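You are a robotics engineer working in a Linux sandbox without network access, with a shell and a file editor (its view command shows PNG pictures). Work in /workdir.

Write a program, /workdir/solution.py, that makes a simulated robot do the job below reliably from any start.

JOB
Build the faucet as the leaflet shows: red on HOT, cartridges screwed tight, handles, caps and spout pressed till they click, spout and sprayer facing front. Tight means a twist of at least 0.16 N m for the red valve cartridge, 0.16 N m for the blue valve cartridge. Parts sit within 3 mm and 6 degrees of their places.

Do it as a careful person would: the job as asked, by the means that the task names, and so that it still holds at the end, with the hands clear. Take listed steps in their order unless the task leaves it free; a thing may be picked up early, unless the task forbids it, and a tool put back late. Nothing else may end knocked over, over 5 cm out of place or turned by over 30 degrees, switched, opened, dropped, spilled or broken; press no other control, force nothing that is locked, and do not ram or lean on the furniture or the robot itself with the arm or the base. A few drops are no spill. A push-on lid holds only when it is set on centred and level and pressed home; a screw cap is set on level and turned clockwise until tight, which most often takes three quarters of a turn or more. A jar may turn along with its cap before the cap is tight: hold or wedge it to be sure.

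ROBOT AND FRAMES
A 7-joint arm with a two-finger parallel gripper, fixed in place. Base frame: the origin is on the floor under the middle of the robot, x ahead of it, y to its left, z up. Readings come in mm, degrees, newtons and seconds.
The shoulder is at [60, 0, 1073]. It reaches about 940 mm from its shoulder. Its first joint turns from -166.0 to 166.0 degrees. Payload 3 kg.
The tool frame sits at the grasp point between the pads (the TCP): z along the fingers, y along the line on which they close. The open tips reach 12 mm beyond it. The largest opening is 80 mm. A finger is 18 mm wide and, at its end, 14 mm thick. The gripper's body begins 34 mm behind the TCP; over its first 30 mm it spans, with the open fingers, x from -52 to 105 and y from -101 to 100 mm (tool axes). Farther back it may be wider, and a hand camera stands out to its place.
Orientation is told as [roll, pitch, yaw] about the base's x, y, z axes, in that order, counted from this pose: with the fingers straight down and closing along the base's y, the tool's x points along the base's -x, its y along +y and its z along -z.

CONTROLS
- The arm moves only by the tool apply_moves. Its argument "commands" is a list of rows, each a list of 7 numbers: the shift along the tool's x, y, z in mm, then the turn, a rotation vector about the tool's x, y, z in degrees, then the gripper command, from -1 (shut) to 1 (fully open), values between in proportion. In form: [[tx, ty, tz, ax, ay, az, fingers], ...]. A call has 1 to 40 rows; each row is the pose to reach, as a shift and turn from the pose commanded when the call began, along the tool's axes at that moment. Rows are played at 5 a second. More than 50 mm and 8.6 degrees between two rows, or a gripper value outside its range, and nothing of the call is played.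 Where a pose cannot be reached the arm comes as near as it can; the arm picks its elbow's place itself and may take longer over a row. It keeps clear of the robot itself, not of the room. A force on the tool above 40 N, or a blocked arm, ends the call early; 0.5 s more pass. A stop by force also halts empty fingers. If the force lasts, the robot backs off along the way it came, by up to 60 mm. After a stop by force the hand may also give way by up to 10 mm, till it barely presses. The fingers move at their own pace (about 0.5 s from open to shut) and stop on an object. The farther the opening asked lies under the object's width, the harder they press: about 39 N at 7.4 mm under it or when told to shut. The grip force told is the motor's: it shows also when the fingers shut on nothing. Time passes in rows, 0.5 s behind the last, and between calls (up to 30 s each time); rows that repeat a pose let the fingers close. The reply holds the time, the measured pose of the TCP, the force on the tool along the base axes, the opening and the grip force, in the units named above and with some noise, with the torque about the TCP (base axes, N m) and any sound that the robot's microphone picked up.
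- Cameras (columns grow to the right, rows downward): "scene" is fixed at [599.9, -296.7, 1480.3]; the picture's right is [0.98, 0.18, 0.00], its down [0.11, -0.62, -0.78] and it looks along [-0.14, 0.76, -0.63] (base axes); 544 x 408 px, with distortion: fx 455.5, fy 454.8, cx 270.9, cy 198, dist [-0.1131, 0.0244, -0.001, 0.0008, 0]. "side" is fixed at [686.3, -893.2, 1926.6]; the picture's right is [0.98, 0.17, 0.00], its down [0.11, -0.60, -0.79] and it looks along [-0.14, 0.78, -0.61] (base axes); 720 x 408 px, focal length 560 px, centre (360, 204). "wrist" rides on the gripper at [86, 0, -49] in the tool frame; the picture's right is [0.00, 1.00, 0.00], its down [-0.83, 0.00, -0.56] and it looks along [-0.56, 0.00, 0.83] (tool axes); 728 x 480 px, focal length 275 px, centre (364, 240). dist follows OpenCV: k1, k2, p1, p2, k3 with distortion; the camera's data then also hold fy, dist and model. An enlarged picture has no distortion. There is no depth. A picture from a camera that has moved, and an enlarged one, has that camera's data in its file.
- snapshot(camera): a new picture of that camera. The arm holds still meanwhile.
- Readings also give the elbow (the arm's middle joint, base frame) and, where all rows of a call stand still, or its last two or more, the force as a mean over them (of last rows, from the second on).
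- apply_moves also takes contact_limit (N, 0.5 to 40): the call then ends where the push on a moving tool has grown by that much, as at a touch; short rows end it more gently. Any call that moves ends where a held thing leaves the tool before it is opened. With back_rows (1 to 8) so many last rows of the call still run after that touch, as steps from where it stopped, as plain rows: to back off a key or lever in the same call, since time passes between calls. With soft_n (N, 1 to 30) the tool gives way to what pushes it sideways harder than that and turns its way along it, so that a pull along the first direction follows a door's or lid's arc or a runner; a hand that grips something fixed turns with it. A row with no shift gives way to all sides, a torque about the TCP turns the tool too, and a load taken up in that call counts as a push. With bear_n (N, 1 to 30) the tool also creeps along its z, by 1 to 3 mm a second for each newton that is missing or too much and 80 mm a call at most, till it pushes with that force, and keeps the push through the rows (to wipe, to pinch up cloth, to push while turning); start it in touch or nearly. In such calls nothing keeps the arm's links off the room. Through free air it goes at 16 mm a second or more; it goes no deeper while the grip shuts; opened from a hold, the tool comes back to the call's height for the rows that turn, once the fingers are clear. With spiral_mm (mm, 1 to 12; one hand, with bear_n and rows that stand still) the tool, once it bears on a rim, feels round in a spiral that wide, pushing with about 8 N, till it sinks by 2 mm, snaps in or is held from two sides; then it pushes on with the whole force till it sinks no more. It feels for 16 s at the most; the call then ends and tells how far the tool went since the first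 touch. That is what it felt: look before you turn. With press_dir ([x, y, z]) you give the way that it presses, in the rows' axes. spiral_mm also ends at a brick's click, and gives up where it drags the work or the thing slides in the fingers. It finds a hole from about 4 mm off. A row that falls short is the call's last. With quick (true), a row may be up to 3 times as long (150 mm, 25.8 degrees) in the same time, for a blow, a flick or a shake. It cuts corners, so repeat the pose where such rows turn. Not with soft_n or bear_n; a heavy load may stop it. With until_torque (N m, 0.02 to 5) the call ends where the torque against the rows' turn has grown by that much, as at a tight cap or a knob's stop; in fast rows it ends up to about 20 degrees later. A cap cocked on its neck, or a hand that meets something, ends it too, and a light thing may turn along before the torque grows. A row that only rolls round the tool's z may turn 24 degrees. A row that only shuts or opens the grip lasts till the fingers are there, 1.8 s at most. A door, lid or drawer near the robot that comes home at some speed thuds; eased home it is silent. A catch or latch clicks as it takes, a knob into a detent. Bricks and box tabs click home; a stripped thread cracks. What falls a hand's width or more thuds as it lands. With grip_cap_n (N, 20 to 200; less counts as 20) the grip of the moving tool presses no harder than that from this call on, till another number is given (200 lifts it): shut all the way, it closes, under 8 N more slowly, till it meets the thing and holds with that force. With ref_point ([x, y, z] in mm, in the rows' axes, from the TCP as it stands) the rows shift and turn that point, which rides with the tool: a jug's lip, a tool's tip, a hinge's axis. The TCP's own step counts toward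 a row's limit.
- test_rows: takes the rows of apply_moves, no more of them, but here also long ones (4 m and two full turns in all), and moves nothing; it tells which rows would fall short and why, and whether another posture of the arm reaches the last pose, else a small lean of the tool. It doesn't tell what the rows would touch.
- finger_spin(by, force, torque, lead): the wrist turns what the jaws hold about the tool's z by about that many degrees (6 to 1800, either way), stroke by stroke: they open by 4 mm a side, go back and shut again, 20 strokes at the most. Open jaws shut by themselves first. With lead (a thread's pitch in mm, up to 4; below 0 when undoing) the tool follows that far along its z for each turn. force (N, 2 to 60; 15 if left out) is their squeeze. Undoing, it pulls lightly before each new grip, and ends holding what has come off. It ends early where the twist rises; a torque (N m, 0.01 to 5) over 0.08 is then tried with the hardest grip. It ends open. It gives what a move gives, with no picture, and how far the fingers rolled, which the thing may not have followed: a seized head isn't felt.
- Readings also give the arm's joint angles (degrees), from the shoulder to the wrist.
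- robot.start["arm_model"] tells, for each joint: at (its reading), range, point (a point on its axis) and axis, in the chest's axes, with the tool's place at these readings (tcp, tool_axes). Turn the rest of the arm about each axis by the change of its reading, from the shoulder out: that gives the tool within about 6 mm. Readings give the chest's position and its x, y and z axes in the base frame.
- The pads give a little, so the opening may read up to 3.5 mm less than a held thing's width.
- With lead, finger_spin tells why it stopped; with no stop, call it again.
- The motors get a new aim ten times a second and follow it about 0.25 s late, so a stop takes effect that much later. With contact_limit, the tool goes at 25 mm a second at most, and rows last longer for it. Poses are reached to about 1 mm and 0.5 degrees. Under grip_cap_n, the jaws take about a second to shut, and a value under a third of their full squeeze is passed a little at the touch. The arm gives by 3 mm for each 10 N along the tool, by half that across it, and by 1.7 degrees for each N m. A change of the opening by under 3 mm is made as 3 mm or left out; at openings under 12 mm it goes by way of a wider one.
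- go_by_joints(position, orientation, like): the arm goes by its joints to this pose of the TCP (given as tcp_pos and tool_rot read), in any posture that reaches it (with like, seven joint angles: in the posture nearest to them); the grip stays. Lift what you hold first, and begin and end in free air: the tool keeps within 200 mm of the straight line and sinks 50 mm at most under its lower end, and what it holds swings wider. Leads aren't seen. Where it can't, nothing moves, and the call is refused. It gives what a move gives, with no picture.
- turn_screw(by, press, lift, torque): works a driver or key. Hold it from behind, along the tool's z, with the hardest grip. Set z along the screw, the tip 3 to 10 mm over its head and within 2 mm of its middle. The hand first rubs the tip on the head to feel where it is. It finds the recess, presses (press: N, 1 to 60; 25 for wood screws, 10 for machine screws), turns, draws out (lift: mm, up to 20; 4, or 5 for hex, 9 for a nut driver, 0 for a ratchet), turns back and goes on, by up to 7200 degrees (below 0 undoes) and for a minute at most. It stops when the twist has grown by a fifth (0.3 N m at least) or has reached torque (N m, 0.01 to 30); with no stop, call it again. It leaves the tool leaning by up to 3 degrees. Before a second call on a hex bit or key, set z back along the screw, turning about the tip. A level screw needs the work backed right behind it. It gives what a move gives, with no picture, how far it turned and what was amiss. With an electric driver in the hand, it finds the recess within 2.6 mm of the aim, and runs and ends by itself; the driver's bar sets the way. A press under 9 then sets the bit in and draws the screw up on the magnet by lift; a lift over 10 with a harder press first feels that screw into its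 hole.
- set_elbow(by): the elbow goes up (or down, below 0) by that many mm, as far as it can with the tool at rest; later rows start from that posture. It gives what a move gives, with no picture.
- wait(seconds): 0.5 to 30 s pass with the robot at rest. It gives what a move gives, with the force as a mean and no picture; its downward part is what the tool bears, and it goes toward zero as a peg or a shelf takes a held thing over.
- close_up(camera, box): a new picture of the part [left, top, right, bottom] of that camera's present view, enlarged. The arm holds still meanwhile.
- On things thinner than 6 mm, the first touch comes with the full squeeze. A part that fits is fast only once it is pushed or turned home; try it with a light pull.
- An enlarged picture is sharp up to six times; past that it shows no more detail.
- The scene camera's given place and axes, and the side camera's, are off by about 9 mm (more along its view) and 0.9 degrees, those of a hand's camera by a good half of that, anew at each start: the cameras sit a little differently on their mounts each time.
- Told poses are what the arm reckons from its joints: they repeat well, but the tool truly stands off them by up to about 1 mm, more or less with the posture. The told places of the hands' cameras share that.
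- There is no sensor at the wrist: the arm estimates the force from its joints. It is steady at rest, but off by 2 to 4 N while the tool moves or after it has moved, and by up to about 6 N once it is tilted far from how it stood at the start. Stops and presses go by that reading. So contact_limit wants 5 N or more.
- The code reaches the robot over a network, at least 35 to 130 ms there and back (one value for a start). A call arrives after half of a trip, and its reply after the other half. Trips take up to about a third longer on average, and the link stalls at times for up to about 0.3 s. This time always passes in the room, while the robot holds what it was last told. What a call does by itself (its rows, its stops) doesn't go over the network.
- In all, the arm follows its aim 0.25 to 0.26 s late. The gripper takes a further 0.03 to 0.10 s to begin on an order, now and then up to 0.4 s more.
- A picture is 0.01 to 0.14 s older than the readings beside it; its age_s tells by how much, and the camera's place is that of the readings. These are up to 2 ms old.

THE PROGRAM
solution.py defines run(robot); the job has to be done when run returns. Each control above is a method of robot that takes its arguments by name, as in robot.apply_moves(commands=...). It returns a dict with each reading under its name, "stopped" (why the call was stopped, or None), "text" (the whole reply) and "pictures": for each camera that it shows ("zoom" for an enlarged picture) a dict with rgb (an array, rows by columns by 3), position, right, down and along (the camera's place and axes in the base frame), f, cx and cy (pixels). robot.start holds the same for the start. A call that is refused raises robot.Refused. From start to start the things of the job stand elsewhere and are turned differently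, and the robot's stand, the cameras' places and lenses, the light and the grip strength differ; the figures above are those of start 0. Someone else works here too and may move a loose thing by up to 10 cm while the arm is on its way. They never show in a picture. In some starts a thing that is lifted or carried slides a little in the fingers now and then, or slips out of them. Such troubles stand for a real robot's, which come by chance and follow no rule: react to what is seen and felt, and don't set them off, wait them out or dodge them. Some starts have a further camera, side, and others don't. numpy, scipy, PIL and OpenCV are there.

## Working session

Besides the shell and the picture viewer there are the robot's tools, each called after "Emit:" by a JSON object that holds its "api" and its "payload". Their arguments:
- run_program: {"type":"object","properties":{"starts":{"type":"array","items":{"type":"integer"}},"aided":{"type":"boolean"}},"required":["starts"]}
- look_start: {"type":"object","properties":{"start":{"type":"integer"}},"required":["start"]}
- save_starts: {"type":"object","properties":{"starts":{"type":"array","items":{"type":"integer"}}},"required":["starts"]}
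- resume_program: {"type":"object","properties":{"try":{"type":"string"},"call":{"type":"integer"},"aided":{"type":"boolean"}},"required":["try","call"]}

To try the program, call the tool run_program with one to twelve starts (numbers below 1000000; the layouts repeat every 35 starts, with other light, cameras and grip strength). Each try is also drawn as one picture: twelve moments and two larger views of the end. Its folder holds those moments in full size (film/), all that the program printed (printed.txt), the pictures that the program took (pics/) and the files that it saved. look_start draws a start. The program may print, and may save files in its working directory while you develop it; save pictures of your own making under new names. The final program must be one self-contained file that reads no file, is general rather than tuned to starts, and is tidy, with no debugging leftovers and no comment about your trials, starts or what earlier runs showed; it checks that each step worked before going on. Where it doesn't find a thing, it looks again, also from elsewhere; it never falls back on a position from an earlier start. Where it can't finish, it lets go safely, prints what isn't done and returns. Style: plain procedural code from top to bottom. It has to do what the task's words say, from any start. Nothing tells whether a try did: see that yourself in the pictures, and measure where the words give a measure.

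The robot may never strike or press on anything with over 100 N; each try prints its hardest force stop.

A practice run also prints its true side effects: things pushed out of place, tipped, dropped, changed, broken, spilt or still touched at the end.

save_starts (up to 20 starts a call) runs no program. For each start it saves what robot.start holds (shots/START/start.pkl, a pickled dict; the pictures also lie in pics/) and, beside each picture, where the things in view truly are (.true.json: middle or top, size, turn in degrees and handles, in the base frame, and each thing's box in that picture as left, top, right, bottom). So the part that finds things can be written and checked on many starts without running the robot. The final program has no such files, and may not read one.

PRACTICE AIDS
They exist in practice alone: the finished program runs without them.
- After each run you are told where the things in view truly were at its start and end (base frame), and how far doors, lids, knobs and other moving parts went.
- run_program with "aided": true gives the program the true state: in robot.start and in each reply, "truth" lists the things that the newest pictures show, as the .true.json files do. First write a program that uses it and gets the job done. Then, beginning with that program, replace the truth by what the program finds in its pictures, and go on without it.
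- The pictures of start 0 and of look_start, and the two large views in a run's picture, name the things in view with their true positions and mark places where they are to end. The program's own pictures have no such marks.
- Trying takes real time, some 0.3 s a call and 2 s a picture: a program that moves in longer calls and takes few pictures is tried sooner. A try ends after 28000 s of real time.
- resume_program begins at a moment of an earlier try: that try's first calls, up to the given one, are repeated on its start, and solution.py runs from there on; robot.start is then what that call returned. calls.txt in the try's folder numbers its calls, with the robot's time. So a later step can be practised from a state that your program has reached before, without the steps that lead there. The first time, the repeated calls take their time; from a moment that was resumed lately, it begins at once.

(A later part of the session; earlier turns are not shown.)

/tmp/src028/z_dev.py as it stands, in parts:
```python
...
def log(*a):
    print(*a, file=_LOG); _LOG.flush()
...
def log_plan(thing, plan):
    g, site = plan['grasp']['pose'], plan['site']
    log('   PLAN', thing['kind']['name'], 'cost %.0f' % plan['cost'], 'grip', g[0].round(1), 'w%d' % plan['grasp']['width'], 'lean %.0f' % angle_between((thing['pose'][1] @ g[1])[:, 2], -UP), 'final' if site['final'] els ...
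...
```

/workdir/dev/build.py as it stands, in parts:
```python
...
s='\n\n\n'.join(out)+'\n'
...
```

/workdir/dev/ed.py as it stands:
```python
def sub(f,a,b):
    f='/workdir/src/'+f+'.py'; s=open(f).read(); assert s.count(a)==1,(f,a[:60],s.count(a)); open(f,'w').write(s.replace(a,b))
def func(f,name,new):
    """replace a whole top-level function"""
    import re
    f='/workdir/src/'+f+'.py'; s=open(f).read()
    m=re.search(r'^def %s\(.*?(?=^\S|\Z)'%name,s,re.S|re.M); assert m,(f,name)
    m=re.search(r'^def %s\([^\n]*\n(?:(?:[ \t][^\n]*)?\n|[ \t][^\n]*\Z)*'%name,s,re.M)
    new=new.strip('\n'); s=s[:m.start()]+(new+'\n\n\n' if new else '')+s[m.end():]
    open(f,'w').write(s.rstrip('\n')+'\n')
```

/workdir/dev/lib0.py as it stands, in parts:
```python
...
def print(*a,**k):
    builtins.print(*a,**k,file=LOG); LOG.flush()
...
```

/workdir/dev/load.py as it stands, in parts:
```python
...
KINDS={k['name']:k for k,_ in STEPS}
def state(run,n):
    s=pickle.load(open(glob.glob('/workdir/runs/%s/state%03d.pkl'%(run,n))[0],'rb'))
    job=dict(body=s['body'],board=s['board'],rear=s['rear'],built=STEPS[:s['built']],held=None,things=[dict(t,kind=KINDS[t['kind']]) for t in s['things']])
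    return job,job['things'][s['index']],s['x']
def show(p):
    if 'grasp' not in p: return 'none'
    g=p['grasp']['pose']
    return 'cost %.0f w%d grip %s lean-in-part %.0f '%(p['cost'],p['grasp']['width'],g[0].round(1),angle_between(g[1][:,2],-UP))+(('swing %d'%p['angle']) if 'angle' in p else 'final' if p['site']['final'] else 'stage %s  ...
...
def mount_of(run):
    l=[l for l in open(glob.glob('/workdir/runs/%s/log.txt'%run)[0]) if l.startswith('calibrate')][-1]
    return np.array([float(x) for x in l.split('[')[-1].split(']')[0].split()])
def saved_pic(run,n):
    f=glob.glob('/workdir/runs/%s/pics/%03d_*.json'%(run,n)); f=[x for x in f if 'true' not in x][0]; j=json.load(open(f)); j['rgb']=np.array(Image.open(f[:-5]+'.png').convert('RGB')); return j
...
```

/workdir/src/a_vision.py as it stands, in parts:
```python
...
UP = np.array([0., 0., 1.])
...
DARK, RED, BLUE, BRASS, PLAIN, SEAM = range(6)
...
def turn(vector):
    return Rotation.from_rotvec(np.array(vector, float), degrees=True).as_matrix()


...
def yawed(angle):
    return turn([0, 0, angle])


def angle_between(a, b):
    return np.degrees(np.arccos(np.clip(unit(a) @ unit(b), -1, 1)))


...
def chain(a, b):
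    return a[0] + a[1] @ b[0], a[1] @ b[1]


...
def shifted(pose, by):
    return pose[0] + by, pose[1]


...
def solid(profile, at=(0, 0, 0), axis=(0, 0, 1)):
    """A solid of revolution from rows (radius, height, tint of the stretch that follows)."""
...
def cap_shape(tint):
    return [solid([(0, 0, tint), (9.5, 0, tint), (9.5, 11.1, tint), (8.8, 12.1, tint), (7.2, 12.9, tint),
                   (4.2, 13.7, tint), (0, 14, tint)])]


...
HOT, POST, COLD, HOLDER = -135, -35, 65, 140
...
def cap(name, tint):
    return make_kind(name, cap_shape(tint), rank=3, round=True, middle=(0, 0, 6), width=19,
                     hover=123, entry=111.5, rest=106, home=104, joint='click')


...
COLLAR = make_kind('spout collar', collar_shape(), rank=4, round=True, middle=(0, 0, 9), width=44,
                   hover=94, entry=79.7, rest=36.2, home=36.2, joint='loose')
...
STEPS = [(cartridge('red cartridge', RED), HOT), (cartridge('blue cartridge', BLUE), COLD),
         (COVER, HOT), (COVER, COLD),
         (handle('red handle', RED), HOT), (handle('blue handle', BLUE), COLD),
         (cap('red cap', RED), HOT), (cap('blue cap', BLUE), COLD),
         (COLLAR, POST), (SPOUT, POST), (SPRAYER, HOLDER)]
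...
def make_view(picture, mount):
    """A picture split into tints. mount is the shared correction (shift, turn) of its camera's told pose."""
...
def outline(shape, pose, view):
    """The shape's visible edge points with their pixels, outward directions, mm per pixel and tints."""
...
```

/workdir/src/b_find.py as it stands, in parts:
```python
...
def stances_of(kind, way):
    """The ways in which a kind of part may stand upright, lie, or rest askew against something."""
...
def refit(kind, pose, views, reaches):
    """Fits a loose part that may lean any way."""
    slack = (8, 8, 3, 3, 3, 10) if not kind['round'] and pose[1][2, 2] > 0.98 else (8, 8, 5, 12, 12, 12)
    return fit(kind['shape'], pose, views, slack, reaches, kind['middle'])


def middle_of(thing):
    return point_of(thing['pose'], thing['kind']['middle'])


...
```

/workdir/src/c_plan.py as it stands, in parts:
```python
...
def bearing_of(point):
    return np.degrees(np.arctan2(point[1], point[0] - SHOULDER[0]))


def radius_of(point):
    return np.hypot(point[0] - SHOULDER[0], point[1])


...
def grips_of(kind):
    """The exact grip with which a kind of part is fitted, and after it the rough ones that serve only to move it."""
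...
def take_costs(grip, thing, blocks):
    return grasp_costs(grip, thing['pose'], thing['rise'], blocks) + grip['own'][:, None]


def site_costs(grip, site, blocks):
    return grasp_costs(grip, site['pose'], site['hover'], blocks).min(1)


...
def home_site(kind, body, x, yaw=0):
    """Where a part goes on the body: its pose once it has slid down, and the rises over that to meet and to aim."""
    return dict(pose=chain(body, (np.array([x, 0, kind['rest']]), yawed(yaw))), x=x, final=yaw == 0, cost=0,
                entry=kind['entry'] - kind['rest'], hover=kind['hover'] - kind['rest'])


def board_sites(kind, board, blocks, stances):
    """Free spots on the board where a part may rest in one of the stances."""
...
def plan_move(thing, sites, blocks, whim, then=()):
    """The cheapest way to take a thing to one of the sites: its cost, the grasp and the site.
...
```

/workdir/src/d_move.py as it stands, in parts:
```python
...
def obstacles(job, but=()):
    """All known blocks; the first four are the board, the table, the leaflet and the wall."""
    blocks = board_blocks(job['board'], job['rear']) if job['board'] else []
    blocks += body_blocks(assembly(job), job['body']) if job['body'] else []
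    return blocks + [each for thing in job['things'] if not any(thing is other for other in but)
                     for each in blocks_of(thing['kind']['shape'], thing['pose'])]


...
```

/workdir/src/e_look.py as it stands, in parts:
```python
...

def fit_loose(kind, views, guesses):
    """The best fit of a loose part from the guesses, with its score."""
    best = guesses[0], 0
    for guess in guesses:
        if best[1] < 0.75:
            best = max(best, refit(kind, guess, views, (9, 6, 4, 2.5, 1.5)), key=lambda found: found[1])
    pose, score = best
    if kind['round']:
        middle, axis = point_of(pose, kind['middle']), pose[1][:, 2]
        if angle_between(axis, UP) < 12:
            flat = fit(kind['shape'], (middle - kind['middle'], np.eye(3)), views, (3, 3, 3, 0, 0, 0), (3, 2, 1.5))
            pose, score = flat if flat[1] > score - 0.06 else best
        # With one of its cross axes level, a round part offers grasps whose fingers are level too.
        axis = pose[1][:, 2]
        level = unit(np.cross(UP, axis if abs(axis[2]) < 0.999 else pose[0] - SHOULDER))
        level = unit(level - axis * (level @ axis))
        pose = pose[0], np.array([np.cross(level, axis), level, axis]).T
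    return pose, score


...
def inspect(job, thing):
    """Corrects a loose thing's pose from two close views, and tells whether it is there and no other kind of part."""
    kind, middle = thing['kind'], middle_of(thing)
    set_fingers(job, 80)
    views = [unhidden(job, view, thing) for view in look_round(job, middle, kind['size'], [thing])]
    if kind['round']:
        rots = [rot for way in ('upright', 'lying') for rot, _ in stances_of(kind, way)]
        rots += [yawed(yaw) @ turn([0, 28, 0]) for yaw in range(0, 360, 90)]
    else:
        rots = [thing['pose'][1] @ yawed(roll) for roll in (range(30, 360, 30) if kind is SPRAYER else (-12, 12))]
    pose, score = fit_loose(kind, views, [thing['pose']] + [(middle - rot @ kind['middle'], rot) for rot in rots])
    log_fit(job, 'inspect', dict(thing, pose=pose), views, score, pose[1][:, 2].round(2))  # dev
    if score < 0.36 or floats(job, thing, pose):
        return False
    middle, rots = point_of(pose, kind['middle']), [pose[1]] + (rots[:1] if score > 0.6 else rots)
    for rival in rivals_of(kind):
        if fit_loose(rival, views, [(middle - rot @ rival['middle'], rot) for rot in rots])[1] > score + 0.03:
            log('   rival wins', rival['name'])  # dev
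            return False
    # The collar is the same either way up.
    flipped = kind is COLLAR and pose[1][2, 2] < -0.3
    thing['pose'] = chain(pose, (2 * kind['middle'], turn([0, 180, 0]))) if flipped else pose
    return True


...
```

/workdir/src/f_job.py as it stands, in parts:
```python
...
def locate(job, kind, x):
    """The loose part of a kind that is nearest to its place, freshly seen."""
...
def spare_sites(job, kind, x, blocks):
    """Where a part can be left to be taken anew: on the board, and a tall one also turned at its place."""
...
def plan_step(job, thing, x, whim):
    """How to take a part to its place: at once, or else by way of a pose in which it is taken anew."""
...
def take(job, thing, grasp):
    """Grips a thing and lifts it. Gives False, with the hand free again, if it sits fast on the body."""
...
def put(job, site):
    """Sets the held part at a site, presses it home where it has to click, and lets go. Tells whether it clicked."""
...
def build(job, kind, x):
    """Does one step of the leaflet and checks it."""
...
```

View /tmp/m.png

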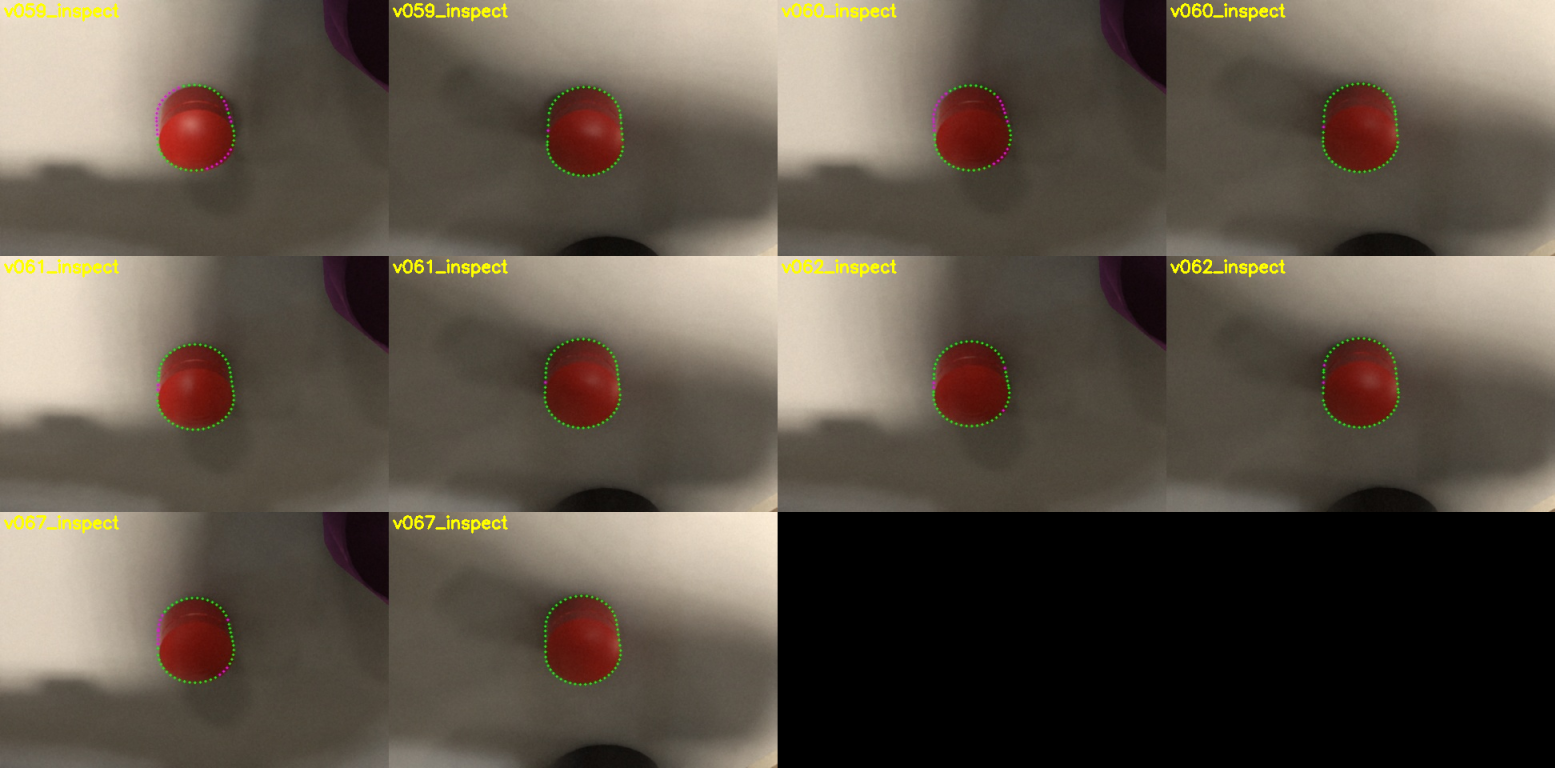

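```bash
cd /workdir; grep -H "inspect.jpg .* cap score" runs/*/log.txt | awk '{for(i=1;i<=NF;i++) if($i=="tilt" && $(i+1)>20) print}' | cut -c1-170 | grep -v 030_start58 | head -30; echo; grep -h "inspect.jpg .* cap score" runs/02[1-9]*/log.txt runs/030*/log.txt | awk '{print $5}' | sort -n | head -20 | tr '\n' ' '; echo; grep -H "inspect.jpg" runs/*/log.txt | awk '{for(i=1;i<=NF;i++) if($i=="tilt" && $(i+1)>150) print}' | cut -c1-170 | grep -v 030_start58; cat dev/inject.py
cat > /tmp/t.py <<'E'
import sys; sys.path.insert(0,'dev')
from load import *
job,thing,x=state('030_start58',59)
kind=thing['kind']; mid=middle_of(thing)
for name,rot in (('flipped',turn([180,0,0])),('flip20',turn([160,0,0])),('lying',turn([90,0,0])),('lying2',turn([0,90,0]))):
  for dz in (0,-1):
    thing['pose']=np.r_[mid[:2],job['board'][0][2]+dz-(kind['skin']@rot[2]).min()],rot
    print(name,dz,show(plan_step(job,thing,x,0)))
E
python3 /tmp/t.py
```

```text
0.48 0.75 0.76 0.79 0.84 0.84 0.84 0.85 0.87 0.88 0.88 0.90 0.90 0.90 0.90 0.90 0.91 0.91 0.91 0.91 
runs/022_start14/log.txt:   v077_inspect.jpg spout collar score 0.68 foot [551.4 573.2 768. ] tilt 176.3 [ 0.   -0.07 -1.  ]
runs/022_start14/log.txt:   v078_inspect.jpg spout collar score 0.76 foot [551.7 573.2 767.9] tilt 177.7 [-0.03 -0.03 -1.  ]
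runs/022_start15/log.txt:   v080_inspect.jpg spout collar score 0.75 foot [219.  489.7 765. ] tilt 154.7 [ 0.29  0.31 -0.9 ]
runs/025_start10/log.txt:   v063_inspect.jpg blue handle score 0.45 foot [557.  377.3 788.2] tilt 158.6 [-0.12  0.35 -0.93]
runs/025_start10/log.txt:   v064_inspect.jpg blue handle score 0.45 foot [557.1 377.3 788.6] tilt 158.9 [-0.12  0.34 -0.93]
runs/030_start67/log.txt:   v078_inspect.jpg spout collar score 0.90 foot [420.1 290.8 766.5] tilt 154.2 [ 0.32  0.29 -0.9 ]
import random as _r
_RNG = _r.Random(); _DROPS = {}
def _drop(job):
    log('TROUBLE injected drop', job['held']['kind']['name'], in_hand(job)['pose'][0].round())
    name = job['held']['kind']['name']; job['held'] = None; w = job['opening']
    set_fingers(job, min(80, job['reading']['grip_width'] + 8)); play(job, [job['tool']] * 4); job['opening'] = 0
    raise Trouble('injected: ' + name)
def _due(job):
    key = len(job['built'])
    if key not in _DROPS:
        _DROPS[key] = _RNG.random() < (P_ROUND if job['held']['kind']['round'] else 1) and _RNG.choice(['lift', 'carry', 'carry'])
    return _DROPS[key]
_go = go
def go(job, pose, step=15, **options):
    if job['held'] and step == 8 and _due(job) == 'lift' and pose[0][2] > job['tool'][0][2] + 40:
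        _DROPS[len(job['built'])] = False
        _go(job, shifted(job['tool'], _RNG.uniform(15, 50) * UP), 8); _drop(job)
    return _go(job, pose, step, **options)
_travel = travel
def travel(job, goal):
    if job['held'] and _due(job):
        _DROPS[len(job['built'])] = False
        poses = plan_route(job['tool'], job['reading']['joint angles'][6], goal, load_balls(job), obstacles(job), True)
        follow(job, poses[:max(1, int(len(poses) * _RNG.random()))]); _drop(job)
    return _travel(job, goal)
_log_things = log_things
def log_things(job):
    _log_things(job)
    built = [k['name'] for k, _ in job['built']]
    for t in job['robot'].snapshot(camera='scene').get('truth', []):
        log('  truth', {k: v for k, v in t.items() if k not in ('box', 'handles')})
P_ROUND = 0.15
flipped 0 none
flipped -1 none
flip20 0 cost 692 w19 grip [ 1.7  6.2 -2.3] lean-in-part 142 stage [594. 162. 762.] axis [0.5  0.87 0.  ]
flip20 -1 cost 752 w19 grip [ 1.7  6.2 -2.3] lean-in-part 142 stage [594. 162. 762.] axis [0.5  0.87 0.  ]
lying 0 cost 375 w19 grip [0.  5.5 5.3] lean-in-part 97 stage [600. 172. 762.] axis [-0.5  -0.87  0.  ]
lying -1 cost 384 w19 grip [0.  5.5 6. ] lean-in-part 90 stage [600. 172. 762.] axis [-0.5  -0.87  0.  ]
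lying2 0 cost 381 w19 grip [-5.5  0.   6. ] lean-in-part 90 stage [594. 172. 762.] axis [ 0.5  -0.87  0.  ]
lying2 -1 cost 385 w19 grip [-5.5  0.   6. ] lean-in-part 90 stage [594. 172. 762.] axis [ 0.5  -0.87  0.  ]
```

```bash
cd /workdir; cat dev/resume.py; cat dev/build.py; grep -n "===== red cap" -B3 -A8 runs/030_start58/log.txt | cut -c1-160; grep -n " 584\.\| 585\." runs/030_start58/calls.txt
```

```text
# usage: resume.py RUN STATE  -> prints code that restores the job's knowledge
import sys,pickle,glob,numpy as np
run,n=sys.argv[1],int(sys.argv[2]); s=pickle.load(open('/workdir/runs/%s/state%03d.pkl'%(run,n),'rb'))
L=open('/workdir/runs/%s/log.txt'%run).read().split('\n')
m=lambda k:[float(x) for x in [l for l in L if l.startswith(k)][-1].split('[')[-1].split(']')[0].split()]
P=lambda p:'(np.array(%s), np.array(%s))'%(p[0].tolist(),p[1].tolist())
print('''def restored(robot):
    robot.start['pictures'] = {name: robot.snapshot(camera=name)['pictures'][name] for name in ('wrist', 'scene')}
    job = new_job(robot); K = {k['name']: k for k, _ in STEPS}
    job.update(body=%s, board=%s, rear=%s, built=STEPS[:%d], surveys=1)
    job['things'] = [%s]
    job['lenses']['wrist']['mount'][:] = %s; job['lenses']['scene']['mount'][:] = %s
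    return job
'''%(P(s['body']),P(s['board']),float(s['rear']),s['built'],', '.join('dict(kind=K[%r], pose=%s, score=0.7, rise=50)'%(t['kind'],P(t['pose'])) for t in s['things']),m('calibrate'),m('scene')))
import glob,sys
final='--final' in sys.argv
out=[]
for f in sorted(glob.glob('/workdir/src/[a-%s]_*.py'%('y' if final else 'z'))):
    L=open(f).read().rstrip('\n').split('\n')
    out.append('\n'.join(l for l in L if not (final and l.endswith('# dev'))))
s='\n\n\n'.join(out)+'\n'
for a in sys.argv[1:]:
    if a!='--final': s+='\n'+a+'\n'
open('/workdir/solution.py','w').write(s); compile(s,'solution.py','exec'); print(len(s.split('\n')),'lines')
328-      . apply 2  t 583.1 [541.6, 388.1, 851.1] F [-0.1, -0.4, -0.1] w 56.3 j [ 53  31 -15 111  12  41  -9] [ 0 40 -2]  
329-      . apply 5  t 584.7 [542.3, 387.6, 889.9] F [-0.6, -1.6, -0.8] w 56.3 j [ 53  27 -16 110  10  46  -8] [ 0 45 -2]  
330-   v058_seated.jpg blue handle score 0.76 foot [540.8 387.5 826.6] tilt 0.4 [-0.2 -0.8  1.8] [ 0.4 -0.1 -0. ]
331:===== red cap -135 584.7
332-      . apply 2  t 586.0 [542.3, 387.6, 889.8] F [-0.5, -1.5, -0.8] w 80.0 j [ 53  27 -16 110  10  46  -8] [ 0 45 -2]  
333-      . apply 11  t 588.8 [327.9, 440.5, 822.2] F [-0.2, -0.3, -1.7] w 80.0 j [ 67  21  -8 134   6  26  -4] [ 0 26  1]  
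334-      . apply 25  t 594.5 [299.8, 433.2, 850.3] F [-1.0, 0.2, 0.9] w 80.0 j [  50   17    8  133   17   40 -134] [ -20   41 -137]  
335-   v059_inspect.jpg red cap score 0.76 foot [322.8 432.5 764.1] tilt 174.2 [ 0.1   0.01 -0.99]
336-TROUBLE the hand has no way to move the red cap
337-      . apply 6  t 612.4 [299.8, 433.2, 910.7] F [-0.6, 0.5, 0.2] w 80.0 j [  49    9    9  132   16   48 -132] [ -17   48 -133]  
338-      . apply 6  t 614.1 [300.2, 433.6, 970.2] F [-0.3, 0.2, -1.6] w 80.0 j [  48    3    9  130   15   56 -131] [ -15   56 -131]  
339-      . apply 6  t 615.9 [300.1, 433.3, 1030.7] F [0.0, 0.7, -0.6] w 80.0 j [  48   -2    9  126   14   64 -129] [ -14   64 -129]  
256:256 584.7 s apply_moves
257:257 584.8 s close_up
```

```bash
cd /workdir; python3 - <<'E'
import sys; sys.path.insert(0,'dev')
from ed import *
func('f_job','spare_sites','''def spare_sites(job, kind, x, blocks):
    """Where a part can be left to be taken anew: on the board, and a tall one also turned at its place."""
    lying = stances_of(kind, 'lying')
    if not kind['round']:
        turned = [home_site(kind, job['body'], x, yaw) for yaw in range(30, 360, 30)]
        return turned + board_sites(kind, job['board'], blocks, lying[::5])
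    # A cap is so small that leaning fingers may have to let it go a little over the board.
    lying = [(rot, height + (7 if kind['size'] < 15 else 0)) for rot, height in lying[:12:2]]
    return board_sites(kind, job['board'], blocks, stances_of(kind, 'upright') + lying)
''')
E
python3 /tmp/t.py; python3 -c "
import sys; sys.path.insert(0,'dev')
from load import *
print({k:round(v['size'],1) for k,v in KINDS.items()})"
```

```text
flipped 0 none
flipped -1 none
flip20 0 cost 300 w19 grip [ 1.7  6.2 -2.3] lean-in-part 142 stage [600. 162. 769.] axis [-0.5   0.87  0.  ]
flip20 -1 cost 361 w19 grip [ 1.7  6.2 -2.3] lean-in-part 142 stage [594. 172. 769.] axis [ 0.5  -0.87  0.  ]
lying 0 cost 238 w19 grip [0.  5.5 5.3] lean-in-part 97 stage [600. 172. 769.] axis [-0.5  -0.87  0.  ]
lying -1 cost 247 w19 grip [0.  5.5 6. ] lean-in-part 90 stage [600. 172. 769.] axis [-0.5  -0.87  0.  ]
lying2 0 cost 244 w19 grip [-5.5  0.   6. ] lean-in-part 90 stage [594. 172. 769.] axis [ 0.5  -0.87  0.  ]
lying2 -1 cost 248 w19 grip [-5.5  0.   6. ] lean-in-part 90 stage [594. 172. 769.] axis [ 0.5  -0.87  0.  ]
{'red cartridge': np.float64(28.9), 'blue cartridge': np.float64(28.9), 'valve cover': np.float64(30.5), 'red handle': np.float64(25.0), 'blue handle': np.float64(25.0), 'red cap': np.float64(11.2), 'blue cap': np.float64(11.2), 'spout collar': np.float64(23.7), 'spout': np.float64(150.3), 'sprayer': np.float64(75.6)}
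```

```bash
cd /workdir; cat > /tmp/t2.py <<'E'
import sys; sys.path.insert(0,'dev')
from load import *
job,thing,x=state('030_start58',59)
kind=thing['kind']; mid=middle_of(thing); rot=turn([180,0,0])
thing['pose']=np.r_[mid[:2],job['board'][0][2]-(kind['skin']@rot[2]).min()],rot
blocks=obstacles(job,[thing]); sites=spare_sites(job,kind,x,blocks)
for g in grips_of(kind):
    pk=take_costs(g,thing,blocks).min(1); st=np.min([site_costs(g,s,blocks) for s in sites if s['pose'][1][2,2]<.5],0)
    lean=np.degrees(np.arccos(g['rots'][:,0,2,2]))
    print('grip',g['width'],len(pk))
    for l in sorted(set(lean.round())):
        m=lean.round()==l
        if np.isfinite(pk[m]).any() or (l<90 and np.isfinite(st[m]).any()): print('  ',l,'take %.0f'%pk[m].min(),'put %.0f'%st[m].min(),'both %.0f'%(pk+st)[m].min())
E
python3 /tmp/t2.py
```

```text
grip 19 196
   0.0 take 36 put inf both inf
   8.0 take 33 put inf both inf
   15.0 take 41 put inf both inf
   23.0 take 47 put inf both inf
   30.0 take 57 put inf both inf
   38.0 take 91 put 43 both inf
   45.0 take inf put 30 both inf
   52.0 take inf put 24 both inf
   60.0 take inf put 22 both inf
   68.0 take inf put 18 both inf
   75.0 take inf put 15 both inf
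   82.0 take inf put 12 both inf
grip 19.0 60
   60.0 take inf put 17 both inf
   75.0 take inf put 11 both inf
grip 23.454482671904337 120
   60.0 take inf put 19 both inf
   75.0 take inf put 15 both inf
grip 21.624355652982143 120
   60.0 take inf put 28 both inf
   75.0 take inf put 16 both inf
grip 14.000000000000004 120
   60.0 take inf put 246 both inf
   75.0 take inf put 20 both inf
```

```bash
cd /workdir; python3 - <<'E'
import sys; sys.path.insert(0,'dev')
from ed import *
func('f_job','spare_sites','''def spare_sites(job, kind, x, blocks):
    """Where a part can be left to be taken anew: on the board, and a tall one also turned at its place."""
    lying = stances_of(kind, 'lying')
    if not kind['round']:
        turned = [home_site(kind, job['body'], x, yaw) for yaw in range(30, 360, 30)]
        return turned + board_sites(kind, job['board'], blocks, lying[::5])
    sites = board_sites(kind, job['board'], blocks, stances_of(kind, 'upright') + lying[:12:2])
    # A cap is so low that the leaning hand can turn it over only by letting it go a little over the board.
    return sites + [dict(site, pose=shifted(site['pose'], 16 * UP), cost=200) for site in sites if kind['size'] < 15]
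''')
E
python3 /tmp/t.py
```

```text
flipped 0 cost 455 w19 grip [ 2.6  4.5 -3.1] lean-in-part 150 stage [600. 162. 778.] axis [-0.5   0.87  0.  ]
flipped -1 cost 503 w19 grip [ 2.6  4.5 -3.1] lean-in-part 150 stage [600. 162. 778.] axis [-0.5   0.87  0.  ]
flip20 0 cost 433 w19 grip [ 1.7  6.2 -2.3] lean-in-part 142 stage [594. 172. 778.] axis [ 0.5  -0.87  0.  ]
flip20 -1 cost 448 w19 grip [ 1.4  5.1 -3.1] lean-in-part 150 stage [600. 162. 778.] axis [-0.5   0.87  0.  ]
lying 0 cost 375 w19 grip [0.  5.5 5.3] lean-in-part 97 stage [600. 172. 762.] axis [-0.5  -0.87  0.  ]
lying -1 cost 384 w19 grip [0.  5.5 6. ] lean-in-part 90 stage [600. 172. 762.] axis [-0.5  -0.87  0.  ]
lying2 0 cost 381 w19 grip [-5.5  0.   6. ] lean-in-part 90 stage [594. 172. 778.] axis [ 0.5  -0.87  0.  ]
lying2 -1 cost 385 w19 grip [-5.5  0.   6. ] lean-in-part 90 stage [594. 172. 778.] axis [ 0.5  -0.87  0.  ]
```

```bash
cd /workdir; cat > /tmp/exp.py <<'E'
def run(robot):
    job = restored(robot); kind = STEPS[6][0]
    try:
        thing = next(t for t in job['things'] if t['kind'] is kind)
        thing['pose'] = np.array([322.8, 432.8, 752.]), np.eye(3); thing['on_body'] = False
        for goal in ('lying', 'flipped'):
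            blocks = obstacles(job, [thing])
            st = stances_of(kind, 'lying'); st = st[:12] if goal == 'lying' else st[12:]
            sites = board_sites(kind, job['board'], blocks, st)
            sites += [dict(s, pose=shifted(s['pose'], 16 * UP), cost=200) for s in sites]
            then = [dict(s, cost=0) for s in board_sites(kind, job['board'], blocks, stances_of(kind, 'lying')[12:])]
            plan = plan_move(thing, sites, blocks, 0, then + [dict(s, pose=shifted(s['pose'], 16 * UP), cost=200) for s in then] if goal == 'lying' else ())
            log_plan(thing, plan)
            take(job, thing, plan['grasp']); put(job, plan['site'])
            thing = locate(job, kind, HOT)
            log('truth', [t for t in robot.snapshot(camera='scene').get('truth', []) if 'red index' in str(t)])
    except Exception:
        log(_tb.format_exc())
E
python3 dev/build.py "$(python3 dev/resume.py 030_start58 59)" "$(cat /tmp/exp.py)"
```

```text
1875 lines
```

Emit:
{"api": "resume_program", "payload": {"try": "030_start58", "call": 257, "aided": true}}

```text
start 58: the program ran to its end; ended at 585 s after 2 calls; force stops 0; side effects: none; picture: runs/031_start58/film.png
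truly, at the start (base frame, mm): faucet body middle [496.0, 435.0, 792.0], turned -45.0 degrees; valve cover middle [458.0, 316.0, 770.0], turned 38.0 degrees; valve cover middle [417.0, 238.0, 770.0], turned 31.0 degrees; spout collar middle [259.0, 426.0, 761.0], turned -56.0 degrees; side sprayer middle [772.0, 230.0, 808.0], turned -45.0 degrees; red valve cartridge middle [356.0, 634.0, 778.0], turned -45.0 degrees; red ringed handle middle [249.0, 508.0, 771.0], turned -45.0 degrees; red index cap middle [322.0, 433.0, 759.0], turned -45.0 degrees; blue valve cartridge middle [693.0, 293.0, 778.0], turned -45.0 degrees; blue ringed handle middle [565.0, 188.0, 771.0], turned -45.0 degrees; blue index cap middle [491.0, 262.0, 759.0], turned -45.0 degrees; gooseneck spout middle [263.0, 698.0, 860.0], turned -46.0 degrees
truly, at the end (base frame, mm): faucet body middle [495.0, 435.0, 792.0], turned -45.0 degrees; valve cover middle [400.0, 531.0, 806.0], turned 68.0 degrees; valve cover middle [541.0, 388.0, 806.0], turned 23.0 degrees; spout collar middle [259.0, 426.0, 761.0], turned -56.0 degrees; side sprayer middle [772.0, 230.0, 808.0], turned -45.0 degrees; red valve cartridge middle [400.0, 531.0, 815.0], turned -101.0 degrees; red ringed handle middle [400.0, 531.0, 844.0], turned -56.0 degrees; red index cap middle [323.0, 433.0, 759.0], turned -45.0 degrees; blue valve cartridge middle [541.0, 389.0, 815.0], turned -1.0 degrees; blue ringed handle middle [541.0, 389.0, 844.0], turned -11.0 degrees; blue index cap middle [491.0, 262.0, 759.0], turned -45.0 degrees; gooseneck spout middle [263.0, 698.0, 860.0], turned -46.0 degrees; gray kit board middle [467.0, 407.0, 763.0], turned -45.0 degrees; faucet leaflet middle [677.0, 699.0, 873.0], turned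 -49.0 degrees
```

```bash
cd /workdir; cat runs/031_start58/log.txt | cut -c1-200
```

```text
Traceback (most recent call last):
  File "solution.py", line 1869, in run
    log_plan(thing, plan)
    ~~~~~~~~^^^^^^^^^^^^^
  File "solution.py", line 1834, in log_plan
    g, site = plan['grasp']['pose'], plan['site']
              ~~~~^^^^^^^^^
KeyError: 'grasp'
```

```bash
cd /workdir; cat > /tmp/exp.py <<'E'
def run(robot):
    job = restored(robot); kind = STEPS[6][0]
    try:
        thing = next(t for t in job['things'] if t['kind'] is kind)
        thing['pose'] = np.array([322.8, 432.8, 752.]), np.eye(3); thing['on_body'] = False
        for n in range(4):
            goal = 'lying' if thing['pose'][1][2, 2] > 0.7 else 'flipped'
            blocks = obstacles(job, [thing])
            st = stances_of(kind, 'lying'); st = st[:12] if goal == 'lying' else st[12:]
            sites = board_sites(kind, job['board'], blocks, st)
            sites = [dict(s, pose=shifted(s['pose'], h * UP), cost=12 * h) for s in sites for h in (0, 10, 18, 26, 34)]
            plan = plan_move(thing, sites, blocks, 0)
            log_plan(thing, plan)
            take(job, thing, plan['grasp']); put(job, plan['site'])
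            log('truth', [t for t in robot.snapshot(camera='scene').get('truth', []) if 'red index' in str(t)])
            thing = locate(job, kind, HOT)
            if thing['pose'][1][2, 2] < -0.7: break
    except Exception:
        log(_tb.format_exc())
E
python3 dev/build.py "$(python3 dev/resume.py 030_start58 59)" "$(cat /tmp/exp.py)"
```

```text
1876 lines
```

Emit:
{"api": "resume_program", "payload": {"try": "030_start58", "call": 257, "aided": true}}

```text
start 58: the program ran to its end; ended at 641 s after 25 calls; force stops 0; side effects: none; picture: runs/032_start58/film.png
truly, at the start (base frame, mm): faucet body middle [496.0, 435.0, 792.0], turned -45.0 degrees; valve cover middle [458.0, 316.0, 770.0], turned 38.0 degrees; valve cover middle [417.0, 238.0, 770.0], turned 31.0 degrees; spout collar middle [259.0, 426.0, 761.0], turned -56.0 degrees; side sprayer middle [772.0, 230.0, 808.0], turned -45.0 degrees; red valve cartridge middle [356.0, 634.0, 778.0], turned -45.0 degrees; red ringed handle middle [249.0, 508.0, 771.0], turned -45.0 degrees; red index cap middle [322.0, 433.0, 759.0], turned -45.0 degrees; blue valve cartridge middle [693.0, 293.0, 778.0], turned -45.0 degrees; blue ringed handle middle [565.0, 188.0, 771.0], turned -45.0 degrees; blue index cap middle [491.0, 262.0, 759.0], turned -45.0 degrees; gooseneck spout middle [263.0, 698.0, 860.0], turned -46.0 degrees
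truly, at the end (base frame, mm): faucet body middle [495.0, 435.0, 792.0], turned -45.0 degrees; valve cover middle [400.0, 531.0, 806.0], turned 68.0 degrees; valve cover middle [541.0, 388.0, 806.0], turned 23.0 degrees; spout collar middle [259.0, 426.0, 761.0], turned -56.0 degrees; side sprayer middle [772.0, 230.0, 808.0], turned -45.0 degrees; red ringed handle middle [400.0, 531.0, 844.0], turned -56.0 degrees; red index cap middle [183.0, 545.0, 761.0], turned 119.0 degrees; blue ringed handle middle [541.0, 389.0, 844.0], turned -11.0 degrees; blue index cap middle [491.0, 262.0, 759.0], turned -45.0 degrees; gooseneck spout middle [263.0, 698.0, 860.0], turned -46.0 degrees; gray kit board middle [467.0, 407.0, 763.0], turned -45.0 degrees
```

```bash
cd /workdir; grep -v '^      \.' runs/032_start58/log.txt | cut -c1-260
```

```text
   PLAN red cap cost 524 grip [ 2.  -3.5 15.7] w19 lean 23 stage [190. 549. 788.] [ 110.   30. -110.]
   v001_confirm.jpg red cap score 0.90 foot [322.7 433.7 752.4] tilt 0.3 True
   v002_confirm.jpg red cap score 0.85 foot [322.1 434.5 752.1] tilt 0.1 True
   hold moved [2.3 0.2]
   v003_hold.jpg red cap score 0.63 foot [323.  432.2 804.6] tilt 0.2
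   placing cost 52.0 lean 68
   elbow aside -77
truth [{'name': 'red index cap', 'centre': [183.0, 545.0, 761.0], 'size': [19.0, 19.0, 14.0], 'yaw': 119.0, 'tilt': 90, 'foot_top_z': [751.0, 772.0]}]
   elbow aside -155
   v004_inspect.jpg red cap score 0.78 foot [189.7 548.7 761. ] tilt 86.5 [-0.88 -0.47  0.06]
Traceback (most recent call last):
  File "solution.py", line 1869, in run
    log_plan(thing, plan)
    ~~~~~~~~^^^^^^^^^^^^^
  File "solution.py", line 1834, in log_plan
    g, site = plan['grasp']['pose'], plan['site']
              ~~~~^^^^^^^^^
KeyError: 'grasp'
```

```bash
cd /workdir; rm -f /tmp/m.png; ls runs/032_start58/pics | tail -8; python3 - <<'E'
import cv2,glob,numpy as np
f=sorted(glob.glob('/workdir/runs/032_start58/pics/*zoom.png'))[-2:]
a=np.hstack([cv2.resize(cv2.imread(x),(486,320)) for x in f]); b=cv2.imread(glob.glob('/workdir/runs/032_start58/v004*')[0])
cv2.imwrite('/tmp/m.png',np.vstack([a,b]))
E
```

```text
303_zoom.json
303_zoom.png
310_scene.json
310_scene.png
314_zoom.json
314_zoom.png
318_zoom.json
318_zoom.png
```

View /tmp/m.png

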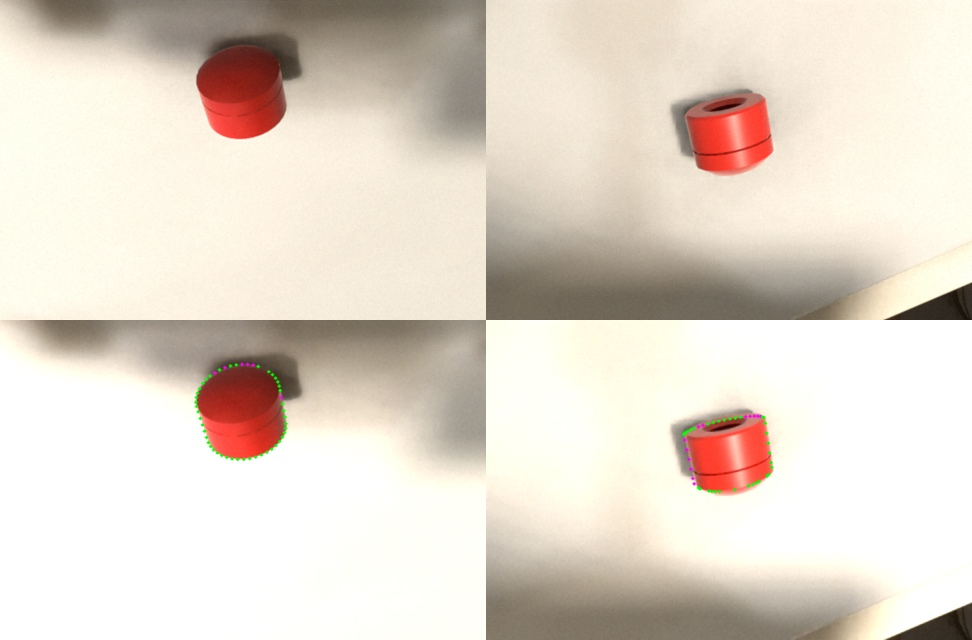

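```bash
cd /workdir; python3 - <<'E'
import sys; sys.path.insert(0,'dev')
from ed import *
func('a_vision','cap_shape','''def cap_shape(tint):
    """Its outline is much the same either way up; the rim of the dark socket tells which end is which."""
    socket = [(0, 0, SEAM), (3.4, 0, DARK), (4.8, 0, PLAIN), (5.4, 0, SEAM), (6, 0, tint)]
    return [solid(socket + [(9.5, 0, tint), (9.5, 11.1, tint), (8.8, 12.1, tint), (7.2, 12.9, tint),
                            (4.2, 13.7, tint), (0, 14, tint)])]
''')
E
cat > dev/insp.py <<'E'
# replays inspect fits of caps: upright, flipped and the best of all guesses
import sys; sys.path.insert(0,'dev')
from load import *
def inspects(run,mount=None,word='cap'):
    calls=[l.split() for l in open('runs/%s/calls.txt'%run) if l[0].isdigit()]
    moves=[int(c[0]) for c in calls if c[3] not in ('close_up','snapshot')]
    sh=[int(c[0]) for c in calls if c[3] in ('close_up','snapshot')]
    shots=dict(zip(sh,sorted(int(f.split('/')[-1][:3]) for f in glob.glob('runs/%s/pics/*.json'%run) if '/000_' not in f and 'true' not in f)))
    k=-1; mount=mount_of(run)
    for l in open('runs/%s/log.txt'%run):
        if l.startswith('      .'): k+=1; continue
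        m=re.match(r'\s+v(\d+)_inspect.jpg (.*) score ([\d.]+) foot \[([^\]]*)\] tilt ([\d.]+) \[([^\]]*)\]',l)
        if m and word in m[2]:
            last=[s for s in sh if s<=moves[k]+1][-2:]
            kind=KINDS[m[2]]; mid=np.array(m[4].split(),float)+kind['middle'][2]*np.array(m[6].split(),float)
            yield m[1],kind,float(m[3]),float(m[5]),mid,[make_view(saved_pic(run,shots[s]),mount) for s in last]
if __name__=='__main__':
  for pat in sys.argv[1:]:
    for d in sorted(glob.glob('runs/'+pat)):
        for tag,kind,score,tilt,mid,views in inspects(d[5:]):
            rots=[rot for way in ('upright','lying') for rot,_ in stances_of(kind,way)]+[yawed(yaw)@turn([0,28,0]) for yaw in range(0,360,90)]
            r=[refit(kind,(mid-rot@kind['middle'],rot),views,(9,6,4,2.5,1.5)) for rot in rots]
            t=np.array([angle_between(p[1][:,2],UP) for p,_ in r]); s=np.array([x for _,x in r])
            f=lambda m:'%.2f'%s[m].max() if m.any() else ' -  '
            print(d[5:],tag,kind['name'],'was %.2f t%.0f'%(score,tilt),'| first %.2f upright'%s[0],f(t<15),'mid',f((t>=15)&(t<150)),'flipped',f(t>=150))
E
python3 dev/insp.py 030_start58 '030_start6[0-4]'
```

```text
030_start58 059 red cap was 0.76 t174 | first 0.74 upright 0.76 mid 0.59 flipped 0.51
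030_start58 060 red cap was 0.79 t174 | first 0.78 upright 0.81 mid 0.57 flipped 0.56
030_start58 061 red cap was 0.96 t178 | first 0.97 upright 0.97 mid 0.63 flipped 0.64
030_start58 062 red cap was 0.94 t176 | first 0.86 upright 0.92 mid 0.58 flipped 0.61
030_start58 063 red cap was 0.99 t177 | first 0.99 upright 0.99 mid 0.64 flipped 0.66
030_start58 064 red cap was 0.93 t176 | first 0.94 upright 0.95 mid 0.60 flipped 0.64
030_start58 065 red cap was 0.95 t176 | first 0.95 upright 0.96 mid 0.62 flipped 0.65
030_start58 066 red cap was 0.91 t176 | first 0.91 upright 0.93 mid 0.56 flipped 0.61
030_start58 067 red cap was 0.85 t176 | first 0.78 upright 0.81 mid 0.56 flipped 0.55
030_start58 068 red cap was 0.91 t175 | first 0.86 upright 0.95 mid 0.57 flipped 0.58
030_start58 069 red cap was 0.96 t177 | first 0.97 upright 0.97 mid 0.62 flipped 0.65
030_start58 070 red cap was 0.84 t175 | first 0.88 upright 0.88 mid 0.64 flipped 0.55
030_start60 060 red cap was 0.99 t0 | first 0.99 upright 0.99 mid 0.71 flipped 0.62
030_start60 069 blue cap was 0.96 t0 | first 0.95 upright 0.97 mid 0.68 flipped 0.58
030_start61 057 red cap was 0.99 t0 | first 0.99 upright 0.99 mid 0.64 flipped 0.61
030_start61 066 blue cap was 0.98 t0 | first 0.98 upright 0.99 mid 0.66 flipped 0.59
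030_start62 057 red cap was 0.96 t0 | first 0.95 upright 0.96 mid 0.71 flipped 0.59
030_start62 066 blue cap was 0.98 t0 | first 0.98 upright 0.98 mid 0.68 flipped 0.58
030_start63 057 red cap was 0.97 t0 | first 0.97 upright 0.97 mid 0.65 flipped 0.64
030_start63 066 blue cap was 0.96 t0 | first 0.96 upright 0.96 mid 0.71 flipped 0.63
030_start64 061 red cap was 0.99 t0 | first 0.99 upright 0.99 mid 0.66 flipped 0.62
030_start64 070 blue cap was 0.91 t0 | first 0.93 upright 0.93 mid 0.69 flipped 0.56
```

```bash
cd /workdir; grep -h "TROUBLE the .* slipped" runs/0[12][0-9]*/log.txt runs/030*/log.txt | sort | uniq -c | sort -rn; python3 - <<'E'
import sys; sys.path.insert(0,'dev')
from ed import *
sub('a_vision',"""rank=3, round=True, middle=(0, 0, 6), width=19,
""","""rank=3, round=True, middle=(0, 0, 6), width=19, stubby=True,
""")
sub('f_job',"""for site in sites if kind['size'] < 15]""","""for site in sites if 'stubby' in kind]""")
sub('e_look','''def fit_loose(kind, views, guesses):''','''def end_for_end(kind, pose):
    return chain(pose, (2 * kind['middle'], turn([0, 180, 0])))


def fit_loose(kind, views, guesses):''')
sub('e_look','''    pose, score = best
    if kind['round']:
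        middle, axis''','''    if 'stubby' in kind:
        # The outline fits either way round; the right way also explains the socket, wherever that shows.
        ends = best, refit(kind, end_for_end(kind, best[0]), views, (4, 2.5, 1.5))
        edges = [sum(len(outline(kind['shape'], pose, view)[0]) for view in views) for pose, _ in ends]
        log('   ends', np.round([ends[0][1], ends[1][1]], 2), edges)  # dev
        best = ends[np.argmax(np.sqrt(edges) * [score for _, score in ends])]
    pose, score = best
    if kind['round']:
        middle, axis''')
sub('e_look','''    flipped = kind is COLLAR and pose[1][2, 2] < -0.3
    thing['pose'] = chain(pose, (2 * kind['middle'], turn([0, 180, 0]))) if flipped else pose
''','''    thing['pose'] = end_for_end(kind, pose) if kind is COLLAR and pose[1][2, 2] < -0.3 else pose
''')
E
cat > /tmp/exp.py <<'E'
def run(robot):
    job = restored(robot); kind = STEPS[6][0]
    try:
        thing = locate(job, kind, HOT)
        for n in range(5):
            blocks = obstacles(job, [thing])
            def sites_for(st): return [dict(s, pose=shifted(s['pose'], h * UP), cost=12 * h + 0.5 * abs(radius_of(s['pose'][0]) - 560) + 2 * abs(bearing_of(s['pose'][0]) - 20)) for s in board_sites(kind, job['board'], blocks, st) for h in (0, 10, 18, 26, 34, 44)]
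            st = stances_of(kind, 'lying')
            plan = plan_move(thing, sites_for(st[12:]), blocks, 0)
            if 'grasp' not in plan: plan = plan_move(thing, sites_for(st[:12]), blocks, 0, sites_for(st[12:])[:6])
            log_plan(thing, plan)
            take(job, thing, plan['grasp']); put(job, plan['site'])
            log('truth', [t for t in robot.snapshot(camera='scene').get('truth', []) if 'red index' in str(t)])
            thing = locate(job, kind, HOT)
            if thing['pose'][1][2, 2] < -0.7: break
        log('=====', 'red cap', 0, 0)
        build(job, kind, HOT)
    except Exception:
        log(_tb.format_exc())
E
python3 dev/build.py "$(python3 dev/resume.py 030_start58 59)" "$(cat /tmp/exp.py)"
```

```text
      8 TROUBLE the valve cover slipped out of the fingers
      8 TROUBLE the sprayer slipped out of the fingers
      8 TROUBLE the spout slipped out of the fingers
      7 TROUBLE the red cartridge slipped out of the fingers
      6 TROUBLE the blue cartridge slipped out of the fingers
      5 TROUBLE the spout collar slipped out of the fingers
      5 TROUBLE the blue handle slipped out of the fingers
      3 TROUBLE the red handle slipped out of the fingers
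1887 lines
```

Emit:
{"api": "resume_program", "payload": {"try": "030_start58", "call": 257, "aided": true}}

```text
start 58: the program ran to its end; ended at 998 s after 182 calls; force stops 0; side effects: none; picture: runs/033_start58/film.png
truly, at the start (base frame, mm): faucet body middle [496.0, 435.0, 792.0], turned -45.0 degrees; valve cover middle [458.0, 316.0, 770.0], turned 38.0 degrees; valve cover middle [417.0, 238.0, 770.0], turned 31.0 degrees; spout collar middle [259.0, 426.0, 761.0], turned -56.0 degrees; side sprayer middle [772.0, 230.0, 808.0], turned -45.0 degrees; red valve cartridge middle [356.0, 634.0, 778.0], turned -45.0 degrees; red ringed handle middle [249.0, 508.0, 771.0], turned -45.0 degrees; red index cap middle [322.0, 433.0, 759.0], turned -45.0 degrees; blue valve cartridge middle [693.0, 293.0, 778.0], turned -45.0 degrees; blue ringed handle middle [565.0, 188.0, 771.0], turned -45.0 degrees; blue index cap middle [491.0, 262.0, 759.0], turned -45.0 degrees; gooseneck spout middle [263.0, 698.0, 860.0], turned -46.0 degrees
truly, at the end (base frame, mm): faucet body middle [495.0, 435.0, 792.0], turned -45.0 degrees; valve cover middle [400.0, 531.0, 806.0], turned 68.0 degrees; valve cover middle [541.0, 388.0, 806.0], turned 23.0 degrees; spout collar middle [259.0, 426.0, 761.0], turned -56.0 degrees; side sprayer middle [772.0, 230.0, 808.0], turned -45.0 degrees; red ringed handle middle [401.0, 531.0, 844.0], turned -56.0 degrees; red index cap middle [401.0, 531.0, 863.0], turned 31.0 degrees; blue ringed handle middle [541.0, 389.0, 844.0], turned -11.0 degrees; blue index cap middle [491.0, 262.0, 759.0], turned -45.0 degrees; gooseneck spout middle [263.0, 699.0, 860.0], turned -46.0 degrees;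 gray kit board middle [467.0, 407.0, 763.0], turned -45.0 degrees; faucet leaflet middle [677.0, 699.0, 873.0], turned -49.0 degrees
```

```bash
cd /workdir; grep -v '^      \.\|elbow\|thing \|confirm\|hold moved' runs/033_start58/log.txt | cut -c1-200 | head -90
```

```text
   ends [0.78 0.49] [106, 176]
   v001_inspect.jpg red cap score 0.78 foot [324.2 432.8 753. ] tilt 7.1 [-0.12 -0.01  0.99]
   ends [0.05 0.16] [105, 176]
   PLAN red cap cost 776 grip [-2.7  0.  16.1] w19 lean 8 stage [594. 172. 796.] [ 47.  81. -47.]
   v004_hold.jpg red cap score 0.53 foot [324.1 432.6 802.5] tilt 7.1
   placing cost 75.0 lean 75
truth [{'name': 'red index cap', 'centre': [607.0, 152.0, 759.0], 'size': [19.0, 19.0, 14.0], 'yaw': -4.0, 'tilt': 180, 'foot_top_z': [752.0, 766.0]}]
   ends [0.35 0.39] [96, 159]
   v005_inspect.jpg red cap score 0.39 foot [600.1 150.5 774.8] tilt 161.4 [ 0.32  0.04 -0.95]
   ends [0.38 0.14] [134, 73]
===== red cap 0 0
   ends [0.88 0.99] [177, 104]
   v006_inspect.jpg red cap score 0.88 foot [607.3 151.2 765.7] tilt 179.6 [-0.   -0.01 -1.  ]
   ends [0.23 0.15] [175, 103]
   PLAN red cap cost 449 grip [ 2.6 -4.5 -3.1] w19 lean 30 stage [600. 162. 778.] [-91.  52.  91.]
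   v009_hold.jpg red cap score 0.79 foot [606.8 150.8 816.5] tilt 178.7
   placing cost 52.0 lean 61
   ends [0.83 0.68] [103, 170]
   v010_inspect.jpg red cap score 0.68 foot [599.6 161.4 764. ] tilt 105.9 [-0.4   0.88 -0.27]
   ends [0.23 0.21] [137, 135]
   PLAN red cap cost 376 grip [-5.3  0.   4.6] w19 lean 1 stage [594. 172. 778.] [ 47.  81. -47.]
   v013_hold.jpg red cap score 0.84 foot [599.5 162.3 813.7] tilt 105.4
   placing cost 7.0 lean 14
   ends [0.83 0.65] [93, 137]
   v014_inspect.jpg red cap score 0.83 foot [600.5 173.8 761.1] tilt 82.8 [ 0.5  -0.86  0.13]
   ends [0.13 0.2 ] [102, 175]
   PLAN red cap cost 118 grip [-6.4  0.  14.3] w19 lean 45 final
   v017_hold.jpg red cap score 0.81 foot [599.7 174.1 811.6] tilt 87.6
   placing cost 43.0 lean 42
   site moved [0.18 1.38 0.  ] 0.74
   v019_hold.jpg red cap score 0.87 foot [401.2 530.5 889.9] tilt 1.1
   aim 14.7 1.1 128.0
   site moved [-0.48  1.16  0.  ] 0.58
   v021_hold.jpg red cap score 0.84 foot [401.3 532.2 875.5] tilt 0.4
   aim 1.0 0.4 89.0
   miss [-0.4 -0.3]
   sunk to 4.9 of 5.5
   miss [ 0.1 -2. ]
   sunk to -0.4 of 5.5
TROUBLE the red cap is not home
body [496.5 434.4 752.3] [ -0.   -0.  -45.4] board [468. 406. 752.] [  0.    0.  -44.6]
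measure_body [496.1 434.5 752.3]
body [496.1 434.5 752.3] [ -0.   -0.  -45.4] board [468. 406. 752.] [  0.    0.  -44.6]
   ends [0.35 0.17] [174, 105]
   v022_inspect.jpg red cap score 0.35 foot [659.3 623.3 804.9] tilt 155.6 [ 0.07 -0.41 -0.91]
   ends [0.88 0.58] [103, 175]
   v023_inspect.jpg red cap score 0.88 foot [401.4 530.4 858. ] tilt 0.0 [ 0. -0.  1.]
   ends [0.43 0.34] [105, 174]
   PLAN red cap cost 50 grip [ 0.   0.  16.5] w19 lean 0 final
   v026_hold.jpg red cap score 0.72 foot [401.6 529.3 875.4] tilt 0.4
   placing cost 15.0 lean 0
   site moved [0.24 0.74 0.  ] 0.53
   v028_hold.jpg red cap score 0.82 foot [402.  531.3 889.1] tilt 0.0
   aim 13.9 0.0 15.0
   site moved [ 0.08 -0.2   0.  ] 0.46
   v030_hold.jpg red cap score 0.64 foot [400.7 530.9 874.9] tilt 0.4
   aim 1.0 0.4 14.0
   miss [0.4 0.3]
   sunk to -0.5 of 5.5
   v031_seated.jpg red cap score 0.89 foot [401.3 530.6 857.4] tilt 0.1 [ 0.2 -0.6  1.1] [ 0.1  0.  -0. ]
```

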